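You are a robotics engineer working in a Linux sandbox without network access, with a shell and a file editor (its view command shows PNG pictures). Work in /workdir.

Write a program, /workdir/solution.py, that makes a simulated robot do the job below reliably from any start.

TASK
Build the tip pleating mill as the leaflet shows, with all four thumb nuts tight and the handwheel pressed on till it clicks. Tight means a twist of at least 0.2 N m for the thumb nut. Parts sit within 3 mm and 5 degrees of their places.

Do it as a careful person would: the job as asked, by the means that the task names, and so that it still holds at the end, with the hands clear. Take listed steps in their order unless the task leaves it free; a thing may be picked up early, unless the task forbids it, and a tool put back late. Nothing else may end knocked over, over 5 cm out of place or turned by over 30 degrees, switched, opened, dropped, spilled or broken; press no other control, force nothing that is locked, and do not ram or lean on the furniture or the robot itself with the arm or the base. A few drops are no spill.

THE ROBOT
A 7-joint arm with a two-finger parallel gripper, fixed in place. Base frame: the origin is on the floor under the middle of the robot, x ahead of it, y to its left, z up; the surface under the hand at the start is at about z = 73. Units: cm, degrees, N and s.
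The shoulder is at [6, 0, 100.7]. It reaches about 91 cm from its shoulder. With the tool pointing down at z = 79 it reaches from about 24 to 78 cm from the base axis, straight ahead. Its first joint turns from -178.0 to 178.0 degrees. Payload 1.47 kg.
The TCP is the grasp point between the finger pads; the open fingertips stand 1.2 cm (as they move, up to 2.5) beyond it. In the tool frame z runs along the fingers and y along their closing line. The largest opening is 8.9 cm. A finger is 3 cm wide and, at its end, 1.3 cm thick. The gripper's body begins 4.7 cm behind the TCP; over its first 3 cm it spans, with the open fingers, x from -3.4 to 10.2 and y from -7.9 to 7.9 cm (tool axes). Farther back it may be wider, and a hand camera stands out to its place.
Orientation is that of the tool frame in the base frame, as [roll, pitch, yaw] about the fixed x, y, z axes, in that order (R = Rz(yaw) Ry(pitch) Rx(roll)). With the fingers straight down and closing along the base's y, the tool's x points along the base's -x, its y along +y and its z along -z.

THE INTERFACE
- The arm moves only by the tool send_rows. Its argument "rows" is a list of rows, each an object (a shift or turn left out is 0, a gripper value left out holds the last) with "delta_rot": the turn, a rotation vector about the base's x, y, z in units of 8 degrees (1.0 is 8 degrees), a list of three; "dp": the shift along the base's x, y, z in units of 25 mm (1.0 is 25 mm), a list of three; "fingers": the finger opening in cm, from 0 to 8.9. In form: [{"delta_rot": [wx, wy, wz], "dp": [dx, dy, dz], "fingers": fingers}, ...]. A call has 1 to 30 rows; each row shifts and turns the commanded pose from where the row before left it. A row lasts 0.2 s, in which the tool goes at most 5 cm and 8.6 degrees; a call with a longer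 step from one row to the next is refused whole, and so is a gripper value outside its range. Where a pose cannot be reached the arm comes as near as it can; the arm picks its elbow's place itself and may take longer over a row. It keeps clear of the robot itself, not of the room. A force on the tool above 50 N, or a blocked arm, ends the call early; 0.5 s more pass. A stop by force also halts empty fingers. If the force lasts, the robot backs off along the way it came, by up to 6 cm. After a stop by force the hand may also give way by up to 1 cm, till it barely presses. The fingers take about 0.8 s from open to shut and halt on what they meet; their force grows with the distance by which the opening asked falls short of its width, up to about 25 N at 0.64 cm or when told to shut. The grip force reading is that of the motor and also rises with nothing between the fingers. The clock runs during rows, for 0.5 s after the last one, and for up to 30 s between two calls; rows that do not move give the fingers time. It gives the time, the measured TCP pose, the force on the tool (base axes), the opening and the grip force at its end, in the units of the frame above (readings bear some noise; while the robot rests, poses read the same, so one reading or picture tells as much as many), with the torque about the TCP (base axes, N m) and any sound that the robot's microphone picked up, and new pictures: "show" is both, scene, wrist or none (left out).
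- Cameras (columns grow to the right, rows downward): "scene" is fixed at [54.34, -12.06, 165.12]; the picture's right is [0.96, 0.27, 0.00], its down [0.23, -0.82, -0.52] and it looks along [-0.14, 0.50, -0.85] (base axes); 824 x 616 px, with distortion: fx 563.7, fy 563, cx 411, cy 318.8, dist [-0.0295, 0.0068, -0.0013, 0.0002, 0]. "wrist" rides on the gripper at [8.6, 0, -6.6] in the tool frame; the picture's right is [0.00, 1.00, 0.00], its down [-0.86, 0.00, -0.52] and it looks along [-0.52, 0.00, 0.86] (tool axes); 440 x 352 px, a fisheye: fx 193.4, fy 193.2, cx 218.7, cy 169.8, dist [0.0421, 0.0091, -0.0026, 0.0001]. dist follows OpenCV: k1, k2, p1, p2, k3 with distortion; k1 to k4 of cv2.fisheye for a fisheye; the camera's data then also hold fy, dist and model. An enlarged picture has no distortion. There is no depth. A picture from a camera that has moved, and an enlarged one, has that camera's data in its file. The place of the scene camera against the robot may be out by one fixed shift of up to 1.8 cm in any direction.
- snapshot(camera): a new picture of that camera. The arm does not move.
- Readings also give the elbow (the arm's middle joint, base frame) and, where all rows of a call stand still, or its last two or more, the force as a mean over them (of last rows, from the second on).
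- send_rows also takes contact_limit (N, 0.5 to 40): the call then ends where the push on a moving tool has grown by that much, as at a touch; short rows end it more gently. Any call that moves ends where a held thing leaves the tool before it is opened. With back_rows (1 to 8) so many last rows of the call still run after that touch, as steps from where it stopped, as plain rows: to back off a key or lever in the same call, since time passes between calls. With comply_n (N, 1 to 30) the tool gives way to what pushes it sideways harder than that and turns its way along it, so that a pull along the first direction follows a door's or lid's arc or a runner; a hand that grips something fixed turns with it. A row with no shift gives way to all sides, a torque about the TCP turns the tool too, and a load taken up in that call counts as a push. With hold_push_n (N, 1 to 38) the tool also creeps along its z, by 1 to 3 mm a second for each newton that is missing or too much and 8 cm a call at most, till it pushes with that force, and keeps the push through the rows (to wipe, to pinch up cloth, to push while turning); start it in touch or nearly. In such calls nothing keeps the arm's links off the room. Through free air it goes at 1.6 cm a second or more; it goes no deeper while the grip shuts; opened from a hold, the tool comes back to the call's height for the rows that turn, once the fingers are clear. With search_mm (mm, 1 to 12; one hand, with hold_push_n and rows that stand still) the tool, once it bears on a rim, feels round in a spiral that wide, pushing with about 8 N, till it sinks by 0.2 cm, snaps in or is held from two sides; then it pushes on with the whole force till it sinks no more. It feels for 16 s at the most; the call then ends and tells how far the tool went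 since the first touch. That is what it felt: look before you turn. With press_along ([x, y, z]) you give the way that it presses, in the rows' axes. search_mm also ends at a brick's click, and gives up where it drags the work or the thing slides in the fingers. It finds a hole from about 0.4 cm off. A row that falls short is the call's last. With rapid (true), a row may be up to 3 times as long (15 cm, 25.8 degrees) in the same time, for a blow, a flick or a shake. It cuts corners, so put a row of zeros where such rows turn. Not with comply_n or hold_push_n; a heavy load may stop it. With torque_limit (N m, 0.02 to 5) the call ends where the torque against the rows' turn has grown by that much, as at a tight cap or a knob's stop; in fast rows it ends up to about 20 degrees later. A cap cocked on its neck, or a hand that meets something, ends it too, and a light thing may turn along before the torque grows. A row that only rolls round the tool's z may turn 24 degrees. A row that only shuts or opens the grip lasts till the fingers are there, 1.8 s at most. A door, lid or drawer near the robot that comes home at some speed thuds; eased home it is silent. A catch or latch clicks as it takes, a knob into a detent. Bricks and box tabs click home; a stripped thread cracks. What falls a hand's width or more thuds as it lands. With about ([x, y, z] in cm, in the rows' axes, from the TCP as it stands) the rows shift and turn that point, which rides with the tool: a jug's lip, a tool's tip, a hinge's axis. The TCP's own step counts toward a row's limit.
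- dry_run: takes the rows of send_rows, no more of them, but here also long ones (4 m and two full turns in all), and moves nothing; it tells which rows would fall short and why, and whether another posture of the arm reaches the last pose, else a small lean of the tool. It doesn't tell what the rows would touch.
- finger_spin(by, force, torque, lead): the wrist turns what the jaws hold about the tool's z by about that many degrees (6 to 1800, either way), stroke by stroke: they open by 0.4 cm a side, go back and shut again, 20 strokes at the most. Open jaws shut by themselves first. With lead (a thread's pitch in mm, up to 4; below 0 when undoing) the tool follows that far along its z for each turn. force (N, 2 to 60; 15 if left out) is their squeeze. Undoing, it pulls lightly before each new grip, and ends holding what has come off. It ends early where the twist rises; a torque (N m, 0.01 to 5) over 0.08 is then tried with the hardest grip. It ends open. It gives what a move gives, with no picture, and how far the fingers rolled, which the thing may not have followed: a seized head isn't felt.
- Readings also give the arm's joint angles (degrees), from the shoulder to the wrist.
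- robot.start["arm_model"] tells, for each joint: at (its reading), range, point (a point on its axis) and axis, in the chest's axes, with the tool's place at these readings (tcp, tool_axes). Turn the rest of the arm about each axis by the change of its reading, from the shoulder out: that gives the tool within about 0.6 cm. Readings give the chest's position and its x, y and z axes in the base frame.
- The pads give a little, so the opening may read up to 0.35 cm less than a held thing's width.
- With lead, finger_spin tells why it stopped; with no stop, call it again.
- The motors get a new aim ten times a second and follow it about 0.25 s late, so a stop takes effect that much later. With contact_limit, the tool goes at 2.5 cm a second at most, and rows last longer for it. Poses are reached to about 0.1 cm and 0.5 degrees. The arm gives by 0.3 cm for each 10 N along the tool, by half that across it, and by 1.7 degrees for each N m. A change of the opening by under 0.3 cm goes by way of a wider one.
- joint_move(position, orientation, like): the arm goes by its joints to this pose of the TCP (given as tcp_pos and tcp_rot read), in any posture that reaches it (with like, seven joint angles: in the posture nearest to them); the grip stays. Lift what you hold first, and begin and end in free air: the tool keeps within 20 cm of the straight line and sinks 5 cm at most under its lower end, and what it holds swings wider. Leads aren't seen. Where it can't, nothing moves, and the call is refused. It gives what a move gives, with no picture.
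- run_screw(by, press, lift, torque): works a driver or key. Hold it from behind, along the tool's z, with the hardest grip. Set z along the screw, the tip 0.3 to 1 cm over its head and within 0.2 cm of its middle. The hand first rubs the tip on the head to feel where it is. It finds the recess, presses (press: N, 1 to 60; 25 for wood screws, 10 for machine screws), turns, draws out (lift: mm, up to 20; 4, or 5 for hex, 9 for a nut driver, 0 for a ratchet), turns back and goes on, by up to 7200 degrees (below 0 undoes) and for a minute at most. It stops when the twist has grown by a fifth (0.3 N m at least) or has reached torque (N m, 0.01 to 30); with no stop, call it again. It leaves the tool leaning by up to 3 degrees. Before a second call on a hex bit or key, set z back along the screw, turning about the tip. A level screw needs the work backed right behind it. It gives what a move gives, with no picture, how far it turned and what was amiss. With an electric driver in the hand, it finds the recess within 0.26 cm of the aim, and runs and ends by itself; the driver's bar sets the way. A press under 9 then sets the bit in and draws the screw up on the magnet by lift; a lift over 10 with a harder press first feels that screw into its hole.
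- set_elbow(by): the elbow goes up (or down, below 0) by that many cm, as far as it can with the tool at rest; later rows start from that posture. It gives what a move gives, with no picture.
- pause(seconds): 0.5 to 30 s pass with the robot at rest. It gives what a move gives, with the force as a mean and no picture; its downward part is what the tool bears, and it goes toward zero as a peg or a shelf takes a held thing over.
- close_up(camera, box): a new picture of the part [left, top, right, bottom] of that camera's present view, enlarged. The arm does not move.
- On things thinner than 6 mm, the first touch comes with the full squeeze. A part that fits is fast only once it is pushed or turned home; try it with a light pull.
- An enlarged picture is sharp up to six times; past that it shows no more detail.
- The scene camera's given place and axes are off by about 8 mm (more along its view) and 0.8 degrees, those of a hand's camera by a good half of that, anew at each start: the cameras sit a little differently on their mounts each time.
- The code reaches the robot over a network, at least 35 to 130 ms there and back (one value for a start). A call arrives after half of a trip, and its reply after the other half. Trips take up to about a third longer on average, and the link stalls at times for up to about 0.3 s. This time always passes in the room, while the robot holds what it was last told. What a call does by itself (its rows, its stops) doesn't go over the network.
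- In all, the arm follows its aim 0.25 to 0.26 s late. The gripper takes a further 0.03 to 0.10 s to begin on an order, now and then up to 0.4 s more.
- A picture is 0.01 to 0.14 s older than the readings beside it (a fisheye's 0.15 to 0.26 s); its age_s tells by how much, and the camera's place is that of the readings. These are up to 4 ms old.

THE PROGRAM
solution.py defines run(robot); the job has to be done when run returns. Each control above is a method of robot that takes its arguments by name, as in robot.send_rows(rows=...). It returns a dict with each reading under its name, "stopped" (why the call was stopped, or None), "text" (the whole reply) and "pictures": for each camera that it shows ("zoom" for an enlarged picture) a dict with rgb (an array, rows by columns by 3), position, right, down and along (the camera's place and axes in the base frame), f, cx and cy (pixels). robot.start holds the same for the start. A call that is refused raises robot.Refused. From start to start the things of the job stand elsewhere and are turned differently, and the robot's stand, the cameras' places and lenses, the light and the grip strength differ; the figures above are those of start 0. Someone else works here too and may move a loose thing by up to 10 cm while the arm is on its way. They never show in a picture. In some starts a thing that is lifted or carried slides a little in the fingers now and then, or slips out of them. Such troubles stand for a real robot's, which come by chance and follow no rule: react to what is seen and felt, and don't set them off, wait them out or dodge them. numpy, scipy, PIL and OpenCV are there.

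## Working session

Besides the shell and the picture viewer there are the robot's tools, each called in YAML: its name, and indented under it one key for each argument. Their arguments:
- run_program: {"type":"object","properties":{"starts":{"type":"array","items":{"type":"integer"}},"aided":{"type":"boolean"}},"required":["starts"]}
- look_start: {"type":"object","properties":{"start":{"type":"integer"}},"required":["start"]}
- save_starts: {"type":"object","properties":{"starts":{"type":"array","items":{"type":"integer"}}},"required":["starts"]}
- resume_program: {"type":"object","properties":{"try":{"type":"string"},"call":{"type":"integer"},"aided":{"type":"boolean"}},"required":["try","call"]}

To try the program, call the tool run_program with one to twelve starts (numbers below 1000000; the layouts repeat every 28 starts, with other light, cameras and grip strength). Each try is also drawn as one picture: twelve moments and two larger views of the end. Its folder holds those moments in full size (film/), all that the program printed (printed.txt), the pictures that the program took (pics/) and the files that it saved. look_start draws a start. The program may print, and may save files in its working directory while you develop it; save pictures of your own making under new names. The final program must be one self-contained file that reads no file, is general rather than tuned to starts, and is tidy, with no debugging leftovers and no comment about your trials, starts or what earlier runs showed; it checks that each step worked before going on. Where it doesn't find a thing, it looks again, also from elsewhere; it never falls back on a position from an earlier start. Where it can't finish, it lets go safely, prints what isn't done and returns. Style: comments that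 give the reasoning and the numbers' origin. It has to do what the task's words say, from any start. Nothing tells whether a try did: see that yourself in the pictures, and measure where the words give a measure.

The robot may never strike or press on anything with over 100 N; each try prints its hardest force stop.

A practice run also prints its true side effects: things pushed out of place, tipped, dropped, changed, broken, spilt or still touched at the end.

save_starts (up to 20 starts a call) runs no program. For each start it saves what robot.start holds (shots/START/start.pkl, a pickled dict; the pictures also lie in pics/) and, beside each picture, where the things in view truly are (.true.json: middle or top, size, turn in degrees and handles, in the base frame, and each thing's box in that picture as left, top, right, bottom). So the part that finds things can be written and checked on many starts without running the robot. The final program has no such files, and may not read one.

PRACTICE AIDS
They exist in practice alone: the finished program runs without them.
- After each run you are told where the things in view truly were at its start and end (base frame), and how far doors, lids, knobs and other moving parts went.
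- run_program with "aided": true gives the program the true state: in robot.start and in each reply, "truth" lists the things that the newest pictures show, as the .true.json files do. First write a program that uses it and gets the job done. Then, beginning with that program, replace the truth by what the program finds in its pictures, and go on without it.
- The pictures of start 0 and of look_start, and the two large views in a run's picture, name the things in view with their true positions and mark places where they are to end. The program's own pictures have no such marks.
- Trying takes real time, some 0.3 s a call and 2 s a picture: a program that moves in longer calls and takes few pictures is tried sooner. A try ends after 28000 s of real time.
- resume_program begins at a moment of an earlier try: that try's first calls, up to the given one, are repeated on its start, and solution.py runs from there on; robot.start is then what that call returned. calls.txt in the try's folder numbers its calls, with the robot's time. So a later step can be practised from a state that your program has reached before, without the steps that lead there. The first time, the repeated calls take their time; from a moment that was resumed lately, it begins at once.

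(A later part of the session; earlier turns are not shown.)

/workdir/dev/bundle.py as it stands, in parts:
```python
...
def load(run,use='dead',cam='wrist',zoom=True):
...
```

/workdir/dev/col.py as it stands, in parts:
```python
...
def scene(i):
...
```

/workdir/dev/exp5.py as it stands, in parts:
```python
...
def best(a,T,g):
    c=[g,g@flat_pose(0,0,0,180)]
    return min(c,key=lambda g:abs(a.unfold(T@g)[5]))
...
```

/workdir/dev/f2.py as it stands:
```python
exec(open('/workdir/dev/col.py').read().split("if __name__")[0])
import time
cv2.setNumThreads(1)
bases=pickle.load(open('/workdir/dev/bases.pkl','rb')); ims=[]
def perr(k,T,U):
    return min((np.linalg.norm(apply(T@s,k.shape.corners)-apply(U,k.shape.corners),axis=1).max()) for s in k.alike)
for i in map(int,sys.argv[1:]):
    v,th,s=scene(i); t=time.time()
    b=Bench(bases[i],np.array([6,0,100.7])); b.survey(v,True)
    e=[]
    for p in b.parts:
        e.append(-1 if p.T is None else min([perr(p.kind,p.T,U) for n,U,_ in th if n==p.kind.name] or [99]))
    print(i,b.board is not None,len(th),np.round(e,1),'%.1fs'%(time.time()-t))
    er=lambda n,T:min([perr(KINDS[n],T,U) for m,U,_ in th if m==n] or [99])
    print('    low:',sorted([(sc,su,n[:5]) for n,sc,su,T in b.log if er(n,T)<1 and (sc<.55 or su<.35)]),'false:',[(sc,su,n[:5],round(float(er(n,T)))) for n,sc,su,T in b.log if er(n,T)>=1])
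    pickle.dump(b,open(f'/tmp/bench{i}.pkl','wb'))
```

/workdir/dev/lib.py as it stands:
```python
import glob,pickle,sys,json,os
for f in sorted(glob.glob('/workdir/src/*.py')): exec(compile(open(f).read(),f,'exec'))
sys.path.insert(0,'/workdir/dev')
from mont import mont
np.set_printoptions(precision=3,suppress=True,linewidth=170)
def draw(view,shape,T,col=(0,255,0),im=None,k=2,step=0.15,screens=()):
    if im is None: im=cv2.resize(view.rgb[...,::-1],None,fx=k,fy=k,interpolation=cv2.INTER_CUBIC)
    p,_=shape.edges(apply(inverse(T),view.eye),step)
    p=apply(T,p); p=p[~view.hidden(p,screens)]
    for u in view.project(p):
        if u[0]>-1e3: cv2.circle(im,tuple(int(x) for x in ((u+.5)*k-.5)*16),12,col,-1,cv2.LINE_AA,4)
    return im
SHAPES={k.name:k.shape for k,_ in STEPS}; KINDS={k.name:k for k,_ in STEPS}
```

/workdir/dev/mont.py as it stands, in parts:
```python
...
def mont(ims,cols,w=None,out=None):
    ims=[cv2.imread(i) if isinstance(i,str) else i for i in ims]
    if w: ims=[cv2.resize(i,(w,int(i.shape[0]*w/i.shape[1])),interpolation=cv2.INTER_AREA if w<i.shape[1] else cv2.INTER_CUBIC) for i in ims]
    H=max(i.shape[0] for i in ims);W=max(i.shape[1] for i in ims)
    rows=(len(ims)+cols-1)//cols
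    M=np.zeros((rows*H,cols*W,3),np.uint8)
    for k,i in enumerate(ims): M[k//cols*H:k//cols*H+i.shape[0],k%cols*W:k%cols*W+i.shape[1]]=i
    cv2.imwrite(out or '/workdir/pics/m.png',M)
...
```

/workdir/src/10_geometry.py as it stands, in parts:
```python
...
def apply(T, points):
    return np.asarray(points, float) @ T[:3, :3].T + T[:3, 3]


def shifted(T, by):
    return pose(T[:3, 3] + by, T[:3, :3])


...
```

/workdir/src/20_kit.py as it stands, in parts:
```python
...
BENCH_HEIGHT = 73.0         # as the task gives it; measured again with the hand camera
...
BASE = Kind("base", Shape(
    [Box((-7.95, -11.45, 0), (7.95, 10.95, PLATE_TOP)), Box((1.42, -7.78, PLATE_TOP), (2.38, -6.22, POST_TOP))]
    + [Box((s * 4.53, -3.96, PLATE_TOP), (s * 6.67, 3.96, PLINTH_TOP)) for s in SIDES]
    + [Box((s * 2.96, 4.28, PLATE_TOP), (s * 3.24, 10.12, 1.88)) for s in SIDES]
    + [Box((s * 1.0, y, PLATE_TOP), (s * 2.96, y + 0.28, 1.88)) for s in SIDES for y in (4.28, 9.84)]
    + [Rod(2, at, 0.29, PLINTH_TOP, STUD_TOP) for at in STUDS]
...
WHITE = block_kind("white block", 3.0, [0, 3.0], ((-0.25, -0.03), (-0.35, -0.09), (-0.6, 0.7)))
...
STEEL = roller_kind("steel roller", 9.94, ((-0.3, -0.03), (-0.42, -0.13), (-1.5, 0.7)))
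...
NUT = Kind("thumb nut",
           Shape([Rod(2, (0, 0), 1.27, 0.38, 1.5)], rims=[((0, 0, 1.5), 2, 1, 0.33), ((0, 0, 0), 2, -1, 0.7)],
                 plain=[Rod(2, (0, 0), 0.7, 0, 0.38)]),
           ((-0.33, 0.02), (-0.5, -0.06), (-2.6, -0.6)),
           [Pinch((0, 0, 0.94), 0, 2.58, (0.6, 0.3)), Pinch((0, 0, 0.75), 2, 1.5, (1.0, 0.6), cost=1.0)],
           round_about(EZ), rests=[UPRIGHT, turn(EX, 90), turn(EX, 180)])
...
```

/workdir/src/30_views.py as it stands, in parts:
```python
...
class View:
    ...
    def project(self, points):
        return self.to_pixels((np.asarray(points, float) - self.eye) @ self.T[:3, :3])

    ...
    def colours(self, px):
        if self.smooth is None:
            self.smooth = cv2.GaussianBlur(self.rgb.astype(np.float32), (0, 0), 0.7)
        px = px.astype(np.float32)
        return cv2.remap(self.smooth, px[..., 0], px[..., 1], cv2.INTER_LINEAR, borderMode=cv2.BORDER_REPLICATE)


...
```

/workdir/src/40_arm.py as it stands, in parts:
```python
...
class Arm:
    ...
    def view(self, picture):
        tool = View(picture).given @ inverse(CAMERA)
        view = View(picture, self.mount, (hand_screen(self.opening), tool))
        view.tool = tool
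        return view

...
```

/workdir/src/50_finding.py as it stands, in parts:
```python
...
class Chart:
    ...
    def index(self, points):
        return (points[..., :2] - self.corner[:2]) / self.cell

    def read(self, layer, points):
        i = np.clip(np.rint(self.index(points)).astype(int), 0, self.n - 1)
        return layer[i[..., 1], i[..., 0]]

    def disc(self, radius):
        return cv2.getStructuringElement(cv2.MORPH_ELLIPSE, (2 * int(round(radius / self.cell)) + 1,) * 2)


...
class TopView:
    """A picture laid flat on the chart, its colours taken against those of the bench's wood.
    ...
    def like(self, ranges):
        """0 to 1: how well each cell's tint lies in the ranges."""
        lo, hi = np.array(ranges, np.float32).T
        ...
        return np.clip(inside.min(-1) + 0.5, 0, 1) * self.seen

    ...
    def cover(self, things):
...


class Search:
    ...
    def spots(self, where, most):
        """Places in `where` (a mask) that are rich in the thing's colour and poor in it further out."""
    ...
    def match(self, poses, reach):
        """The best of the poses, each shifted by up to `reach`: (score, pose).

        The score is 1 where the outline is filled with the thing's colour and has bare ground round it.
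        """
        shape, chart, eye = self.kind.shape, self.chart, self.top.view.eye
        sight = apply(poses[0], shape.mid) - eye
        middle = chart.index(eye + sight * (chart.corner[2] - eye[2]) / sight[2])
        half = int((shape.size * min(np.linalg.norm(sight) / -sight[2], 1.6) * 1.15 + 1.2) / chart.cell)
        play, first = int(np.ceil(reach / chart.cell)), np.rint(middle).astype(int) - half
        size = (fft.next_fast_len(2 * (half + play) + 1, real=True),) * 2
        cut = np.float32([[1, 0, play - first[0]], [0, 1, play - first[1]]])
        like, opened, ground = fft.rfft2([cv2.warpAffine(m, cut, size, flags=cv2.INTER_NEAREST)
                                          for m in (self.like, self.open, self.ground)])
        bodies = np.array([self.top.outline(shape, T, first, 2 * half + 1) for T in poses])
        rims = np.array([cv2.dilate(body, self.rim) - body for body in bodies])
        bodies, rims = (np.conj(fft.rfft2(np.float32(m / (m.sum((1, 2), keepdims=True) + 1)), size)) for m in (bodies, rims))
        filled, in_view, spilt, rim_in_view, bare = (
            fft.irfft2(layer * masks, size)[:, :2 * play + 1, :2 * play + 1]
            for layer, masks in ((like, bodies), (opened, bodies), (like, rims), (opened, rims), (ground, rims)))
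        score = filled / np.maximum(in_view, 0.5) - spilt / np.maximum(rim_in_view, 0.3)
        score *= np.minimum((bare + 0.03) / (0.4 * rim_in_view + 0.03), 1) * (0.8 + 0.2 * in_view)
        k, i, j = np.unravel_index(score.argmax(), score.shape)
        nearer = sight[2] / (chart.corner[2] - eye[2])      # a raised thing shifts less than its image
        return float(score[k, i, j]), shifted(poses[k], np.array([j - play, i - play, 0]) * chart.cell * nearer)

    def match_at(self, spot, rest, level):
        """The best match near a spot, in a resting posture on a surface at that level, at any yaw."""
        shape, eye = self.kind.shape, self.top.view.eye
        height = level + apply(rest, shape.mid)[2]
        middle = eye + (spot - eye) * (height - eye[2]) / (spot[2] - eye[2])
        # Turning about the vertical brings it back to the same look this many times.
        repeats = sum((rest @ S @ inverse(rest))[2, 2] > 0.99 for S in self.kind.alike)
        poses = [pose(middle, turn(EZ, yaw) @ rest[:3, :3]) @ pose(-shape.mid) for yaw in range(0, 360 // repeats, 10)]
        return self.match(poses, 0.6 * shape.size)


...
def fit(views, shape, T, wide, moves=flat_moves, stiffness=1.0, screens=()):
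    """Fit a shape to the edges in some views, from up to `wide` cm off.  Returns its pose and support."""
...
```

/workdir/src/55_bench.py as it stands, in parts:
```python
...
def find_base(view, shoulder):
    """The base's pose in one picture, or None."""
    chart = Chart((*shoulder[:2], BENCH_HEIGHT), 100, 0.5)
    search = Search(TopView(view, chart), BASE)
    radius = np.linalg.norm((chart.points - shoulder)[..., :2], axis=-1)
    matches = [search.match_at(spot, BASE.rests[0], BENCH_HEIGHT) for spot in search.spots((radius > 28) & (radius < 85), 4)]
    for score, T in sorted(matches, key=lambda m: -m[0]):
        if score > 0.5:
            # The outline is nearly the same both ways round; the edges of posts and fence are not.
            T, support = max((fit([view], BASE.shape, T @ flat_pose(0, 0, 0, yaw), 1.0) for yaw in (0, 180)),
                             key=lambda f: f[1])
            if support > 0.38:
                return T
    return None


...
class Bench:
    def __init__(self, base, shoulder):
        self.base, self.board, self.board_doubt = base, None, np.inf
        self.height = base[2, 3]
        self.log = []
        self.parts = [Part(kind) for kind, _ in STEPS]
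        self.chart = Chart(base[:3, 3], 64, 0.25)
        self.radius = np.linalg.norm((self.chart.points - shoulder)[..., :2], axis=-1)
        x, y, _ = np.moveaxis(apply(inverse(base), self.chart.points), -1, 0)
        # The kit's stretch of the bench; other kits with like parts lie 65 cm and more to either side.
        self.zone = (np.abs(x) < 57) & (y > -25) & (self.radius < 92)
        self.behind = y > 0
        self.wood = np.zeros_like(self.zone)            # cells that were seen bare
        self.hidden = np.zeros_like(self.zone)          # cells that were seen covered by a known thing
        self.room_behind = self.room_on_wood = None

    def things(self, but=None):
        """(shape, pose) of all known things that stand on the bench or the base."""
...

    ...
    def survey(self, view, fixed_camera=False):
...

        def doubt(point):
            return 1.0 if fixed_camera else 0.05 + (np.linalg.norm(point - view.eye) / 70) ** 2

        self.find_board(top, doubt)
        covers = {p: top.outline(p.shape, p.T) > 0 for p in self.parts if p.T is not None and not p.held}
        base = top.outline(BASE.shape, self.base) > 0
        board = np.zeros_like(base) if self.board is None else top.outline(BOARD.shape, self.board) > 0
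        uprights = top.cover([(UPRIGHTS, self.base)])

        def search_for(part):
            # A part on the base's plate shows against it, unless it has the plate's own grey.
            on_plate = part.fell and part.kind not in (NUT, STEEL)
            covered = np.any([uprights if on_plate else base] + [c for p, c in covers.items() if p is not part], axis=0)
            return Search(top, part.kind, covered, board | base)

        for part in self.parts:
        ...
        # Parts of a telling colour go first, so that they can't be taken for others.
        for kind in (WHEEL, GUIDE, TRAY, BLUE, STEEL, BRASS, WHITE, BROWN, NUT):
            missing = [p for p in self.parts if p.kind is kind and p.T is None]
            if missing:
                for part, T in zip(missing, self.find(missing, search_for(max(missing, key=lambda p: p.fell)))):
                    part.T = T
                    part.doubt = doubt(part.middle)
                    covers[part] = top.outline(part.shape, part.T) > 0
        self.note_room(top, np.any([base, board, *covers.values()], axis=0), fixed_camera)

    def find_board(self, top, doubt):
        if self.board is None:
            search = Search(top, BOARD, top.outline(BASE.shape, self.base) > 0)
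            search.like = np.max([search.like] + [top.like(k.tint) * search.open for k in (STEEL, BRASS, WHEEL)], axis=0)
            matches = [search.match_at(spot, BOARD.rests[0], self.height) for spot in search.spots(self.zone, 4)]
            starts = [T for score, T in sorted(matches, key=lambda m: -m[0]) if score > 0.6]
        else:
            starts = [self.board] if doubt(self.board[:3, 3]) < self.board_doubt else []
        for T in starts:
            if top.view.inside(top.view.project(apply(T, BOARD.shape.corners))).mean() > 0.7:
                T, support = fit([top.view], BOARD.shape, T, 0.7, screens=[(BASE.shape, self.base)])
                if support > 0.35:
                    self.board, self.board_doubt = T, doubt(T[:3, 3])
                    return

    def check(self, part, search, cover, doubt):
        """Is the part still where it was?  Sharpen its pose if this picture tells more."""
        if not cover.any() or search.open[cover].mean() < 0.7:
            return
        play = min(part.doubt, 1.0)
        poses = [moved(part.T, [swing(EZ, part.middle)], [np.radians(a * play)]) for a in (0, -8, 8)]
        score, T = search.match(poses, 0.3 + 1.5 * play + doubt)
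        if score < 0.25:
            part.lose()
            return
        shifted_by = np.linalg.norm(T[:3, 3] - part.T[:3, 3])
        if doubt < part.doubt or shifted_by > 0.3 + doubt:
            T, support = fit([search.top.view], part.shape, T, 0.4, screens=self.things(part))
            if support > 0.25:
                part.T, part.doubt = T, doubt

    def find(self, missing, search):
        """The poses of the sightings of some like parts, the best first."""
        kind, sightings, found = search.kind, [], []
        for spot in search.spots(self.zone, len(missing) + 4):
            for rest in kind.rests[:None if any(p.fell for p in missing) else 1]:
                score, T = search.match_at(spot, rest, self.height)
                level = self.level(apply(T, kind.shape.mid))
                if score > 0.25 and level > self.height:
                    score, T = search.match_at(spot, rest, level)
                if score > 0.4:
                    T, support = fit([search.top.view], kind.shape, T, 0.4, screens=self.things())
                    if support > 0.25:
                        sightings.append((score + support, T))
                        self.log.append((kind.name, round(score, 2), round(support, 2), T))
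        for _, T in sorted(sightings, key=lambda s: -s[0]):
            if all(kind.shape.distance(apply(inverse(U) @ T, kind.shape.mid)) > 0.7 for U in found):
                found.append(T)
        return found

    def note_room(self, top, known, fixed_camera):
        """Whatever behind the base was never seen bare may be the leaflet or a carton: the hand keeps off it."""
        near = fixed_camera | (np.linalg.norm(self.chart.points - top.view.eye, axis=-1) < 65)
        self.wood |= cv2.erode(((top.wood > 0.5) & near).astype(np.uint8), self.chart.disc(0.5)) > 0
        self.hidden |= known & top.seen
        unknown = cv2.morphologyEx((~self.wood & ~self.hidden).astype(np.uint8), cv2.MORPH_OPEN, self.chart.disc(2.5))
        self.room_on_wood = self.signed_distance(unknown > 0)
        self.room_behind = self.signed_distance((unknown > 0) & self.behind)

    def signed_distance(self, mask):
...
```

View /workdir/pics/m.png

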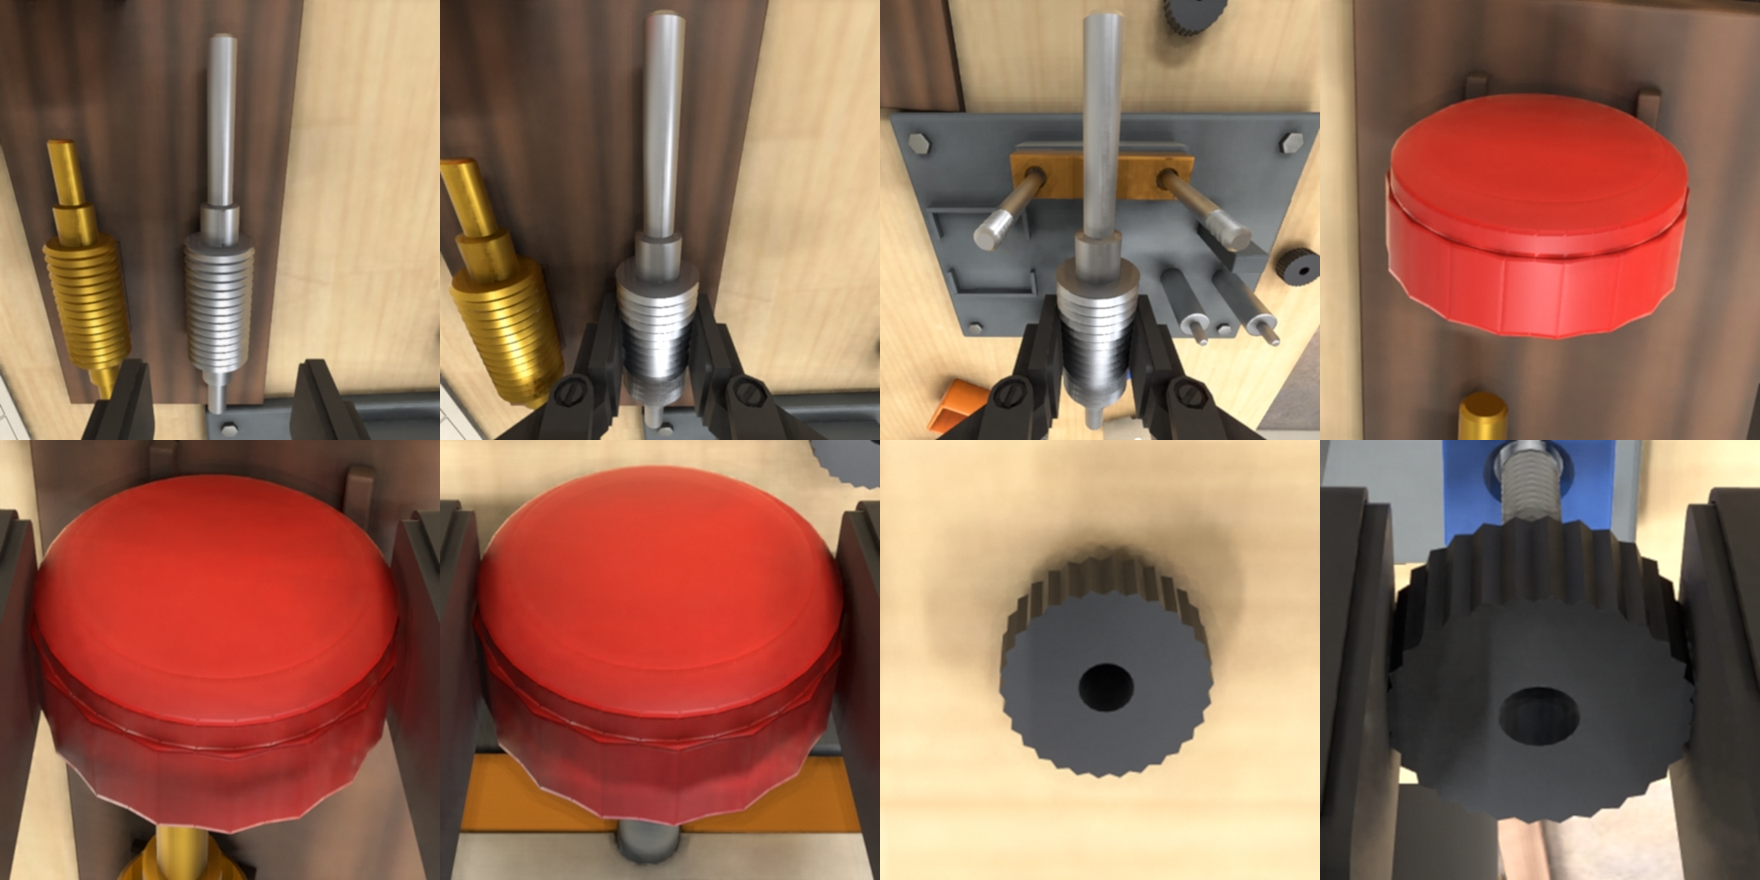

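```bash
cd /workdir; python - <<'E'
s=open('/workdir/src/50_finding.py').read()
a=s.index("        k, i, j = np.unravel_index(score.argmax()"); b=s.index("    def match_at(")
s=s[:a]+'''        nearer = sight[2] / (chart.corner[2] - eye[2])      # a raised thing shifts less than its image
        out = []
        for T, scores in zip(poses, score):
            i, j = np.unravel_index(scores.argmax(), scores.shape)
            out.append((float(scores[i, j]), shifted(T, np.array([j - play, i - play, 0]) * chart.cell * nearer)))
        return out

'''+s[b:]
s=s.replace("The best of the poses, each shifted by up to `reach`: (score, pose).","Each of the poses, shifted by up to `reach` to where it matches best: (score, pose).")
s=s.replace("The best match near a spot, in a resting posture on a surface at that level, at any yaw.","The good matches near a spot, the best first: in a resting posture at that level, at any yaw.")
s=s.replace("        return self.match(poses, 0.6 * shape.size)\n","""        matches = self.match(poses, 0.6 * shape.size)
        score = np.array([m[0] for m in matches])
        peak = (score >= np.roll(score, 1)) & (score >= np.roll(score, -1)) & (score > score.max() - 0.15)
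        return [matches[i] for i in np.argsort(-score) if peak[i]][:4]
""")
open('/workdir/src/50_finding.py','w').write(s)
s=open('/workdir/src/55_bench.py').read()
s=s.replace("""    matches = [search.match_at(spot, BASE.rests[0], BENCH_HEIGHT) for spot in search.spots((radius > 28) & (radius < 85), 4)]
""","""    spots = search.spots((radius > 28) & (radius < 85), 4)
    matches = [search.match_at(spot, BASE.rests[0], BENCH_HEIGHT)[0] for spot in spots]
""").replace("self.height) for spot in search.spots(self.zone, 4)]","self.height)[0] for spot in search.spots(self.zone, 4)]")
s=s.replace("score, T = search.match(poses, 0.3 + 1.5 * play + doubt)","score, T = max(search.match(poses, 0.3 + 1.5 * play + doubt), key=lambda m: m[0])")
a=s.index("        for spot in search.spots(self.zone, len(missing) + 4):"); b=s.index("        for _, T in sorted(sightings")
s=s[:a]+'''        for spot in search.spots(self.zone & self.surface, len(missing) + 3):
            for rest in kind.rests[:None if any(p.fell for p in missing) else 1]:
                matches = search.match_at(spot, rest, self.height)
                level = self.level(apply(matches[0][1], kind.shape.mid))
                for score, T in matches if level == self.height else search.match_at(spot, rest, level):
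                    if score > 0.35:
                        T, support = fit([search.top.view], kind.shape, T, 0.4, screens=self.things())
                        if support > 0.3 and self.chart.read(self.surface, apply(T, kind.shape.mid)):
                            sightings.append((score + 2 * support, T))
                            self.log.append((kind.name, round(score, 2), round(support, 2), T))
'''+s[b:]
s=s.replace("        self.note_room(top, np.any([base, board, *covers.values()], axis=0), fixed_camera)\n","        self.note_room(top, np.any([base, board, *covers.values()], axis=0))\n")
s=s.replace("        uprights = top.cover(","        self.note_wood(top, base | board, fixed_camera)\n        uprights = top.cover(")
a=s.index("    def note_room("); b=s.index("        self.hidden |= known")
s=s[:a]+'''    def note_wood(self, top, fixtures, fixed_camera):
        """The bench's surface is where wood was seen, with the gaps closed that the kit leaves in it."""
        near = fixed_camera | (np.linalg.norm(self.chart.points - top.view.eye, axis=-1) < 65)
        self.wood |= cv2.erode(((top.wood > 0.5) & near).astype(np.uint8), self.chart.disc(0.5)) > 0
        self.hidden |= fixtures & top.seen
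        self.surface = self.signed_distance(self.signed_distance(self.wood | self.hidden) > 6) > 5

    def note_room(self, top, known):
        """Whatever behind the base was never seen bare may be the leaflet or a carton: the hand keeps off it."""
'''+s[b:]
s=s.replace("self.room_behind = self.room_on_wood = None","self.surface = self.room_behind = self.room_on_wood = None")
open('/workdir/src/55_bench.py','w').write(s)
s=open('/workdir/dev/f2.py').read()
s=s.replace("""    print('    low:',sorted([(sc,su,n[:5]) for n,sc,su,T in b.log if er(n,T)<1 and (sc<.55 or su<.35)]),'false:',[(sc,su,n[:5],round(float(er(n,T)))) for n,sc,su,T in b.log if er(n,T)>=1])
""","""    best=lambda n,f: max([(round(sc+2*su,2),sc,su) for m,sc,su,T in b.log if m==n and f(er(m,T))],default=None)
    print('   ',[(n[:5],best(n,lambda e:e<1.5),best(n,lambda e:e>=1.5)) for n in ('steel roller','handwheel')],'far false:',sorted(set((n[:5],sc,su) for n,sc,su,T in b.log if er(n,T)>=17)))
""")
open('/workdir/dev/f2.py','w').write(s)
E
cat > dev/two.sh <<'E'
export OMP_NUM_THREADS=1 OPENBLAS_NUM_THREADS=1; python $1 0 1 2 3 4 5 6 7 8 9 >/tmp/a 2>&1 & python $1 10 11 12 13 14 15 16 17 18 19 >/tmp/b 2>&1; wait; cat /tmp/a /tmp/b
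E
sh dev/two.sh dev/f2.py
```

```text
0 True 15 [0.1 0.1 0.3 0.2 0.1 1.1 0.1 0.1 0.2 0.2 0.2 0.2 5.3 0.1 0.1] 5.2s
    [('steel', (1.69, 0.77, 0.46), (1.53, 0.69, 0.42)), ('handw', (1.71, 0.85, 0.43), (1.8, 0.84, 0.48))] far false: [('brass', 0.46, 0.39), ('steel', 0.57, 0.31), ('steel', 0.63, 0.36), ('steel', 0.69, 0.42), ('white', 0.54, 0.34)]
1 True 15 [0.2 0.4 0.5 0.1 0.2 0.6 0.1 0.2 0.2 0.1 0.1 0.1 0.1 0.2 0.1] 5.1s
    [('steel', (1.75, 0.67, 0.54), (1.6, 0.64, 0.48)), ('handw', (2.0, 0.9, 0.55), (1.75, 0.91, 0.42))] far false: [('brass', 0.41, 0.34), ('brass', 0.41, 0.4), ('steel', 0.44, 0.3), ('steel', 0.64, 0.48)]
2 True 15 [ 0.2  0.2 21.3  0.1 21.4  0.4  0.2  0.2  0.2  0.1  0.2  0.1  0.1  0.1  0. ] 4.8s
    [('steel', None, (1.41, 0.67, 0.37)), ('handw', (1.95, 0.89, 0.53), (1.81, 0.93, 0.44))] far false: [('brass', 0.41, 0.34), ('brass', 0.47, 0.33), ('steel', 0.44, 0.31), ('steel', 0.44, 0.33), ('steel', 0.53, 0.31), ('steel', 0.66, 0.35), ('steel', 0.67, 0.37), ('white', 0.46, 0.3), ('white', 0.58, 0.37), ('white', 0.63, 0.49)]
3 True 15 [0.1 0.1 0.4 0.  0.1 0.6 0.1 0.1 0.2 0.2 0.1 0.2 0.8 0.2 0.1] 5.3s
    [('steel', (1.77, 0.77, 0.5), (1.55, 0.69, 0.43)), ('handw', (1.63, 0.87, 0.38), (1.63, 0.85, 0.39))] far false: [('brass', 0.45, 0.33), ('brass', 0.47, 0.31), ('steel', 0.44, 0.3), ('steel', 0.44, 0.32), ('steel', 0.46, 0.31), ('steel', 0.47, 0.31), ('steel', 0.63, 0.34), ('steel', 0.63, 0.36), ('steel', 0.69, 0.43), ('white', 0.55, 0.32)]
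4 True 15 [0.1 0.3 0.4 0.3 0.2 0.9 0.3 0.2 0.2 0.3 0.2 0.2 0.2 0.3 0.1] 5.3s
    [('steel', (1.81, 0.77, 0.52), (1.7, 0.74, 0.48)), ('handw', (1.94, 0.9, 0.52), (1.78, 0.9, 0.44))] far false: [('brass', 0.42, 0.37), ('brass', 0.5, 0.31), ('steel', 0.41, 0.31), ('steel', 0.42, 0.3), ('steel', 0.45, 0.31), ('steel', 0.45, 0.35), ('steel', 0.46, 0.32), ('steel', 0.47, 0.33), ('steel', 0.52, 0.35), ('steel', 0.53, 0.33), ('steel', 0.74, 0.48)]
5 True 15 [0.2 0.2 0.3 0.2 0.1 0.4 0.1 0.1 0.2 0.1 0.1 0.1 0.2 0.2 0.1] 5.6s
    [('steel', (1.82, 0.8, 0.51), (1.65, 0.77, 0.44)), ('handw', (1.94, 0.92, 0.51), (1.78, 0.92, 0.43))] far false: [('brass', 0.43, 0.3), ('brass', 0.43, 0.31), ('brass', 0.44, 0.34), ('steel', 0.44, 0.31), ('steel', 0.61, 0.34), ('steel', 0.62, 0.35), ('steel', 0.77, 0.44), ('white', 0.5, 0.35)]
6 True 15 [0.2 0.1 0.6 0.1 0.1 1.2 0.1 0.1 0.1 0.2 0.1 0.2 0.1 0.2 0.2] 5.8s
    [('steel', (1.69, 0.69, 0.5), (1.43, 0.59, 0.42)), ('handw', (1.74, 0.86, 0.44), (1.56, 0.88, 0.34))] far false: [('brass', 0.53, 0.35), ('steel', 0.42, 0.31), ('steel', 0.42, 0.34), ('steel', 0.59, 0.42)]
7 True 15 [0.1 0.2 0.1 0.1 0.1 0.1 0.1 0.2 0.2 0.1 0.2 0.1 0.1 0.2 0. ] 5.4s
    [('steel', (1.88, 0.76, 0.56), (1.73, 0.69, 0.52)), ('handw', (1.95, 0.91, 0.52), (1.75, 0.91, 0.42))] far false: [('brass', 0.39, 0.33), ('brass', 0.4, 0.41), ('steel', 0.45, 0.32), ('steel', 0.52, 0.36), ('steel', 0.56, 0.38), ('steel', 0.69, 0.52)]
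8 True 15 [0.1 0.2 0.1 0.1 0.1 0.1 0.1 0.  0.2 0.2 0.1 0.2 0.2 0.1 0.1] 5.9s
    [('steel', (1.96, 0.72, 0.62), (1.85, 0.69, 0.58)), ('handw', (2.08, 0.9, 0.59), (1.92, 0.9, 0.51))] far false: [('brass', 0.43, 0.34), ('brass', 0.47, 0.34), ('steel', 0.69, 0.58)]
9 True 15 [0.1 0.2 0.5 0.  0.2 1.  0.1 0.3 0.3 0.1 0.2 0.2 0.2 0.2 0.1] 6.0s
    [('steel', (1.61, 0.69, 0.46), (1.41, 0.65, 0.38)), ('handw', (1.93, 0.89, 0.52), (1.73, 0.89, 0.42))] far false: [('brass', 0.39, 0.35), ('brass', 0.47, 0.33), ('steel', 0.45, 0.33), ('steel', 0.58, 0.32), ('steel', 0.63, 0.34), ('steel', 0.65, 0.38)]
10 True 15 [0.1 0.1 0.2 0.1 0.1 0.4 0.1 0.1 0.2 0.1 0.1 0.2 0.1 0.1 0.1] 6.1s
    [('steel', (1.67, 0.69, 0.49), (1.48, 0.64, 0.42)), ('handw', (2.16, 0.88, 0.64), (2.07, 0.87, 0.6))] far false: [('steel', 0.46, 0.34), ('steel', 0.52, 0.31), ('steel', 0.64, 0.42), ('white', 0.43, 0.37), ('white', 0.51, 0.37)]
11 True 15 [0.2 0.1 0.4 0.1 0.2 1.  0.2 0.2 0.1 0.1 0.2 0.1 0.1 0.1 0.1] 5.0s
    [('steel', (1.73, 0.67, 0.53), (1.65, 0.65, 0.5)), ('handw', (1.97, 0.91, 0.53), (1.79, 0.91, 0.44))] far false: [('brass', 0.44, 0.38), ('brass', 0.45, 0.34), ('steel', 0.44, 0.3), ('steel', 0.62, 0.3), ('steel', 0.65, 0.5)]
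12 True 15 [0.1 0.1 0.1 0.1 0.1 0.9 0.1 0.1 0.2 0.1 0.2 0.2 0.1 0.1 0.4] 5.1s
    [('steel', (1.84, 0.7, 0.57), (1.71, 0.67, 0.52)), ('handw', (2.17, 0.89, 0.64), (2.05, 0.89, 0.58))] far false: [('steel', 0.67, 0.52)]
13 True 15 [ 0.2  0.3 19.8  0.2  0.1  0.3  0.1  0.1  0.1  0.2  0.1  0.2  0.1  0.3  0.2] 5.2s
    [('steel', (1.44, 0.68, 0.38), (1.49, 0.63, 0.43)), ('handw', (1.85, 0.87, 0.49), (1.71, 0.87, 0.42))] far false: [('steel', 0.42, 0.32), ('steel', 0.43, 0.32), ('steel', 0.63, 0.43)]
14 True 15 [0.2 0.1 0.2 0.1 0.1 0.6 0.1 0.1 0.2 0.4 0.2 0.2 0.1 0.1 0.2] 5.4s
    [('steel', (1.71, 0.65, 0.53), (1.48, 0.62, 0.43)), ('handw', (2.22, 0.88, 0.67), (2.09, 0.89, 0.6))] far false: [('brass', 0.43, 0.32), ('steel', 0.55, 0.31), ('steel', 0.6, 0.31), ('steel', 0.62, 0.43)]
15 True 15 [0.2 0.1 0.5 0.1 0.1 0.5 0.1 0.1 0.1 0.1 0.1 0.1 0.1 0.1 0.1] 5.1s
    [('steel', (1.72, 0.7, 0.51), (1.5, 0.6, 0.45)), ('handw', (1.9, 0.86, 0.52), (1.83, 0.87, 0.48))] far false: [('brass', 0.41, 0.33), ('steel', 0.45, 0.31), ('steel', 0.6, 0.45)]
16 True 15 [0.2 0.1 0.1 0.  0.1 0.2 0.1 0.1 0.1 0.1 0.1 0.1 0.2 0.1 0.2] 5.8s
    [('steel', (1.71, 0.71, 0.5), (1.57, 0.67, 0.45)), ('handw', (2.16, 0.88, 0.64), (2.06, 0.88, 0.59))] far false: [('steel', 0.43, 0.31), ('steel', 0.67, 0.45), ('thumb', 0.55, 0.3), ('white', 0.4, 0.33), ('white', 0.5, 0.33)]
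17 True 15 [0.2 0.1 1.1 0.1 0.1 1.1 0.1 0.1 0.1 0.2 0.1 0.2 0.3 0.1 0.1] 5.5s
    [('steel', (1.51, 0.59, 0.46), (1.37, 0.57, 0.4)), ('handw', (1.73, 0.89, 0.42), (1.51, 0.79, 0.36))] far false: [('brass', 0.48, 0.31), ('steel', 0.42, 0.31), ('steel', 0.54, 0.39), ('steel', 0.57, 0.38), ('steel', 0.57, 0.4), ('white', 0.45, 0.34), ('white', 0.56, 0.42)]
18 True 15 [0.1 0.1 0.3 0.1 0.1 1.2 0.1 0.1 0.2 0.2 0.2 0.2 0.2 0.1 0.2] 5.8s
    [('steel', (1.77, 0.79, 0.49), (1.74, 0.74, 0.5)), ('handw', (2.11, 0.87, 0.62), (1.97, 0.85, 0.56))] far false: [('brass', 0.45, 0.35), ('steel', 0.41, 0.31), ('steel', 0.56, 0.33), ('steel', 0.56, 0.35), ('steel', 0.57, 0.36), ('steel', 0.58, 0.33), ('steel', 0.74, 0.5)]
19 True 15 [0.1 0.1 0.8 0.1 0.1 0.7 0.1 0.1 0.2 0.1 0.2 0.1 5.3 0.2 0.1] 4.8s
    [('steel', (1.35, 0.59, 0.38), (1.32, 0.62, 0.35)), ('handw', (1.69, 0.85, 0.42), (1.7, 0.86, 0.42))] far false: [('steel', 0.45, 0.31), ('steel', 0.48, 0.32), ('steel', 0.55, 0.34), ('steel', 0.56, 0.31), ('steel', 0.62, 0.35)]
```

```bash
cd /workdir; cat > dev/f3.py <<'E'
exec(open('/workdir/dev/col.py').read().split("if __name__")[0])
def perr(k,T,U):
    return min((np.linalg.norm(apply(T@s,k.shape.corners)-apply(U,k.shape.corners),axis=1).max()) for s in k.alike)
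D={}
for i in range(20):
    v,th,s=scene(i); b=pickle.load(open(f'/tmp/bench{i}.pkl','rb'))
    for n,U,_ in th:
        c=[(sc,su) for m,sc,su,T in b.log if m==n and perr(KINDS[n],T,U)<1.3]
        D.setdefault(n,[]).append(max(c,key=lambda x:x[0]+2*x[1]) if c else (0,0))
for n,x in D.items():
    x=np.array(x); print(n,np.sort(x[:,0])[:5],np.median(x[:,0]),np.sort(x[:,1])[:5],np.median(x[:,1]))
ims=[]
for i in (2,17,14):
    v,th,s=scene(i); b=pickle.load(open(f'/tmp/bench{i}.pkl','rb')); top=TopView(v,b.chart)
    f=lambda m: np.dstack([m*255]*3).astype('u1')[::-1][90:420,60:440]
    ims+=[v.colours(v.project(b.chart.points))[::-1,:,::-1].astype('u1')[90:420,60:440],f(top.like(STEEL.tint)*(1-top.wood)),f(top.like(WHITE.tint)*(1-top.wood)),f(top.like(NUT.tint)),f(b.surface*.5+b.wood*.25+(b.room_behind>0)*.25)]
mont(ims,5)
E
python dev/f3.py
```

```text
brown block [0.69 0.73 0.76 0.76 0.77] 0.8 [0.55 0.59 0.62 0.63 0.63] 0.71
white block [0.   0.63 0.66 0.68 0.75] 0.865 [0.   0.51 0.56 0.57 0.57] 0.615
blue block [0.6  0.62 0.64 0.65 0.65] 0.71 [0.62 0.65 0.66 0.67 0.67] 0.73
steel roller [0.   0.59 0.59 0.65 0.67] 0.695 [0.   0.38 0.38 0.46 0.46] 0.5
brass roller [0.7  0.75 0.76 0.78 0.78] 0.82 [0.4  0.4  0.41 0.41 0.42] 0.44
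feed guide [0.87 0.88 0.88 0.88 0.9 ] 0.91 [0.49 0.57 0.57 0.58 0.58] 0.615
catch tray [0.85 0.85 0.85 0.86 0.86] 0.885 [0.47 0.49 0.52 0.53 0.53] 0.55
handwheel [0.85 0.85 0.86 0.86 0.87] 0.885 [0.38 0.42 0.42 0.43 0.44] 0.52
thumb nut [0.49 0.49 0.51 0.52 0.53] 0.67 [0.63 0.65 0.65 0.65 0.65] 0.72
```

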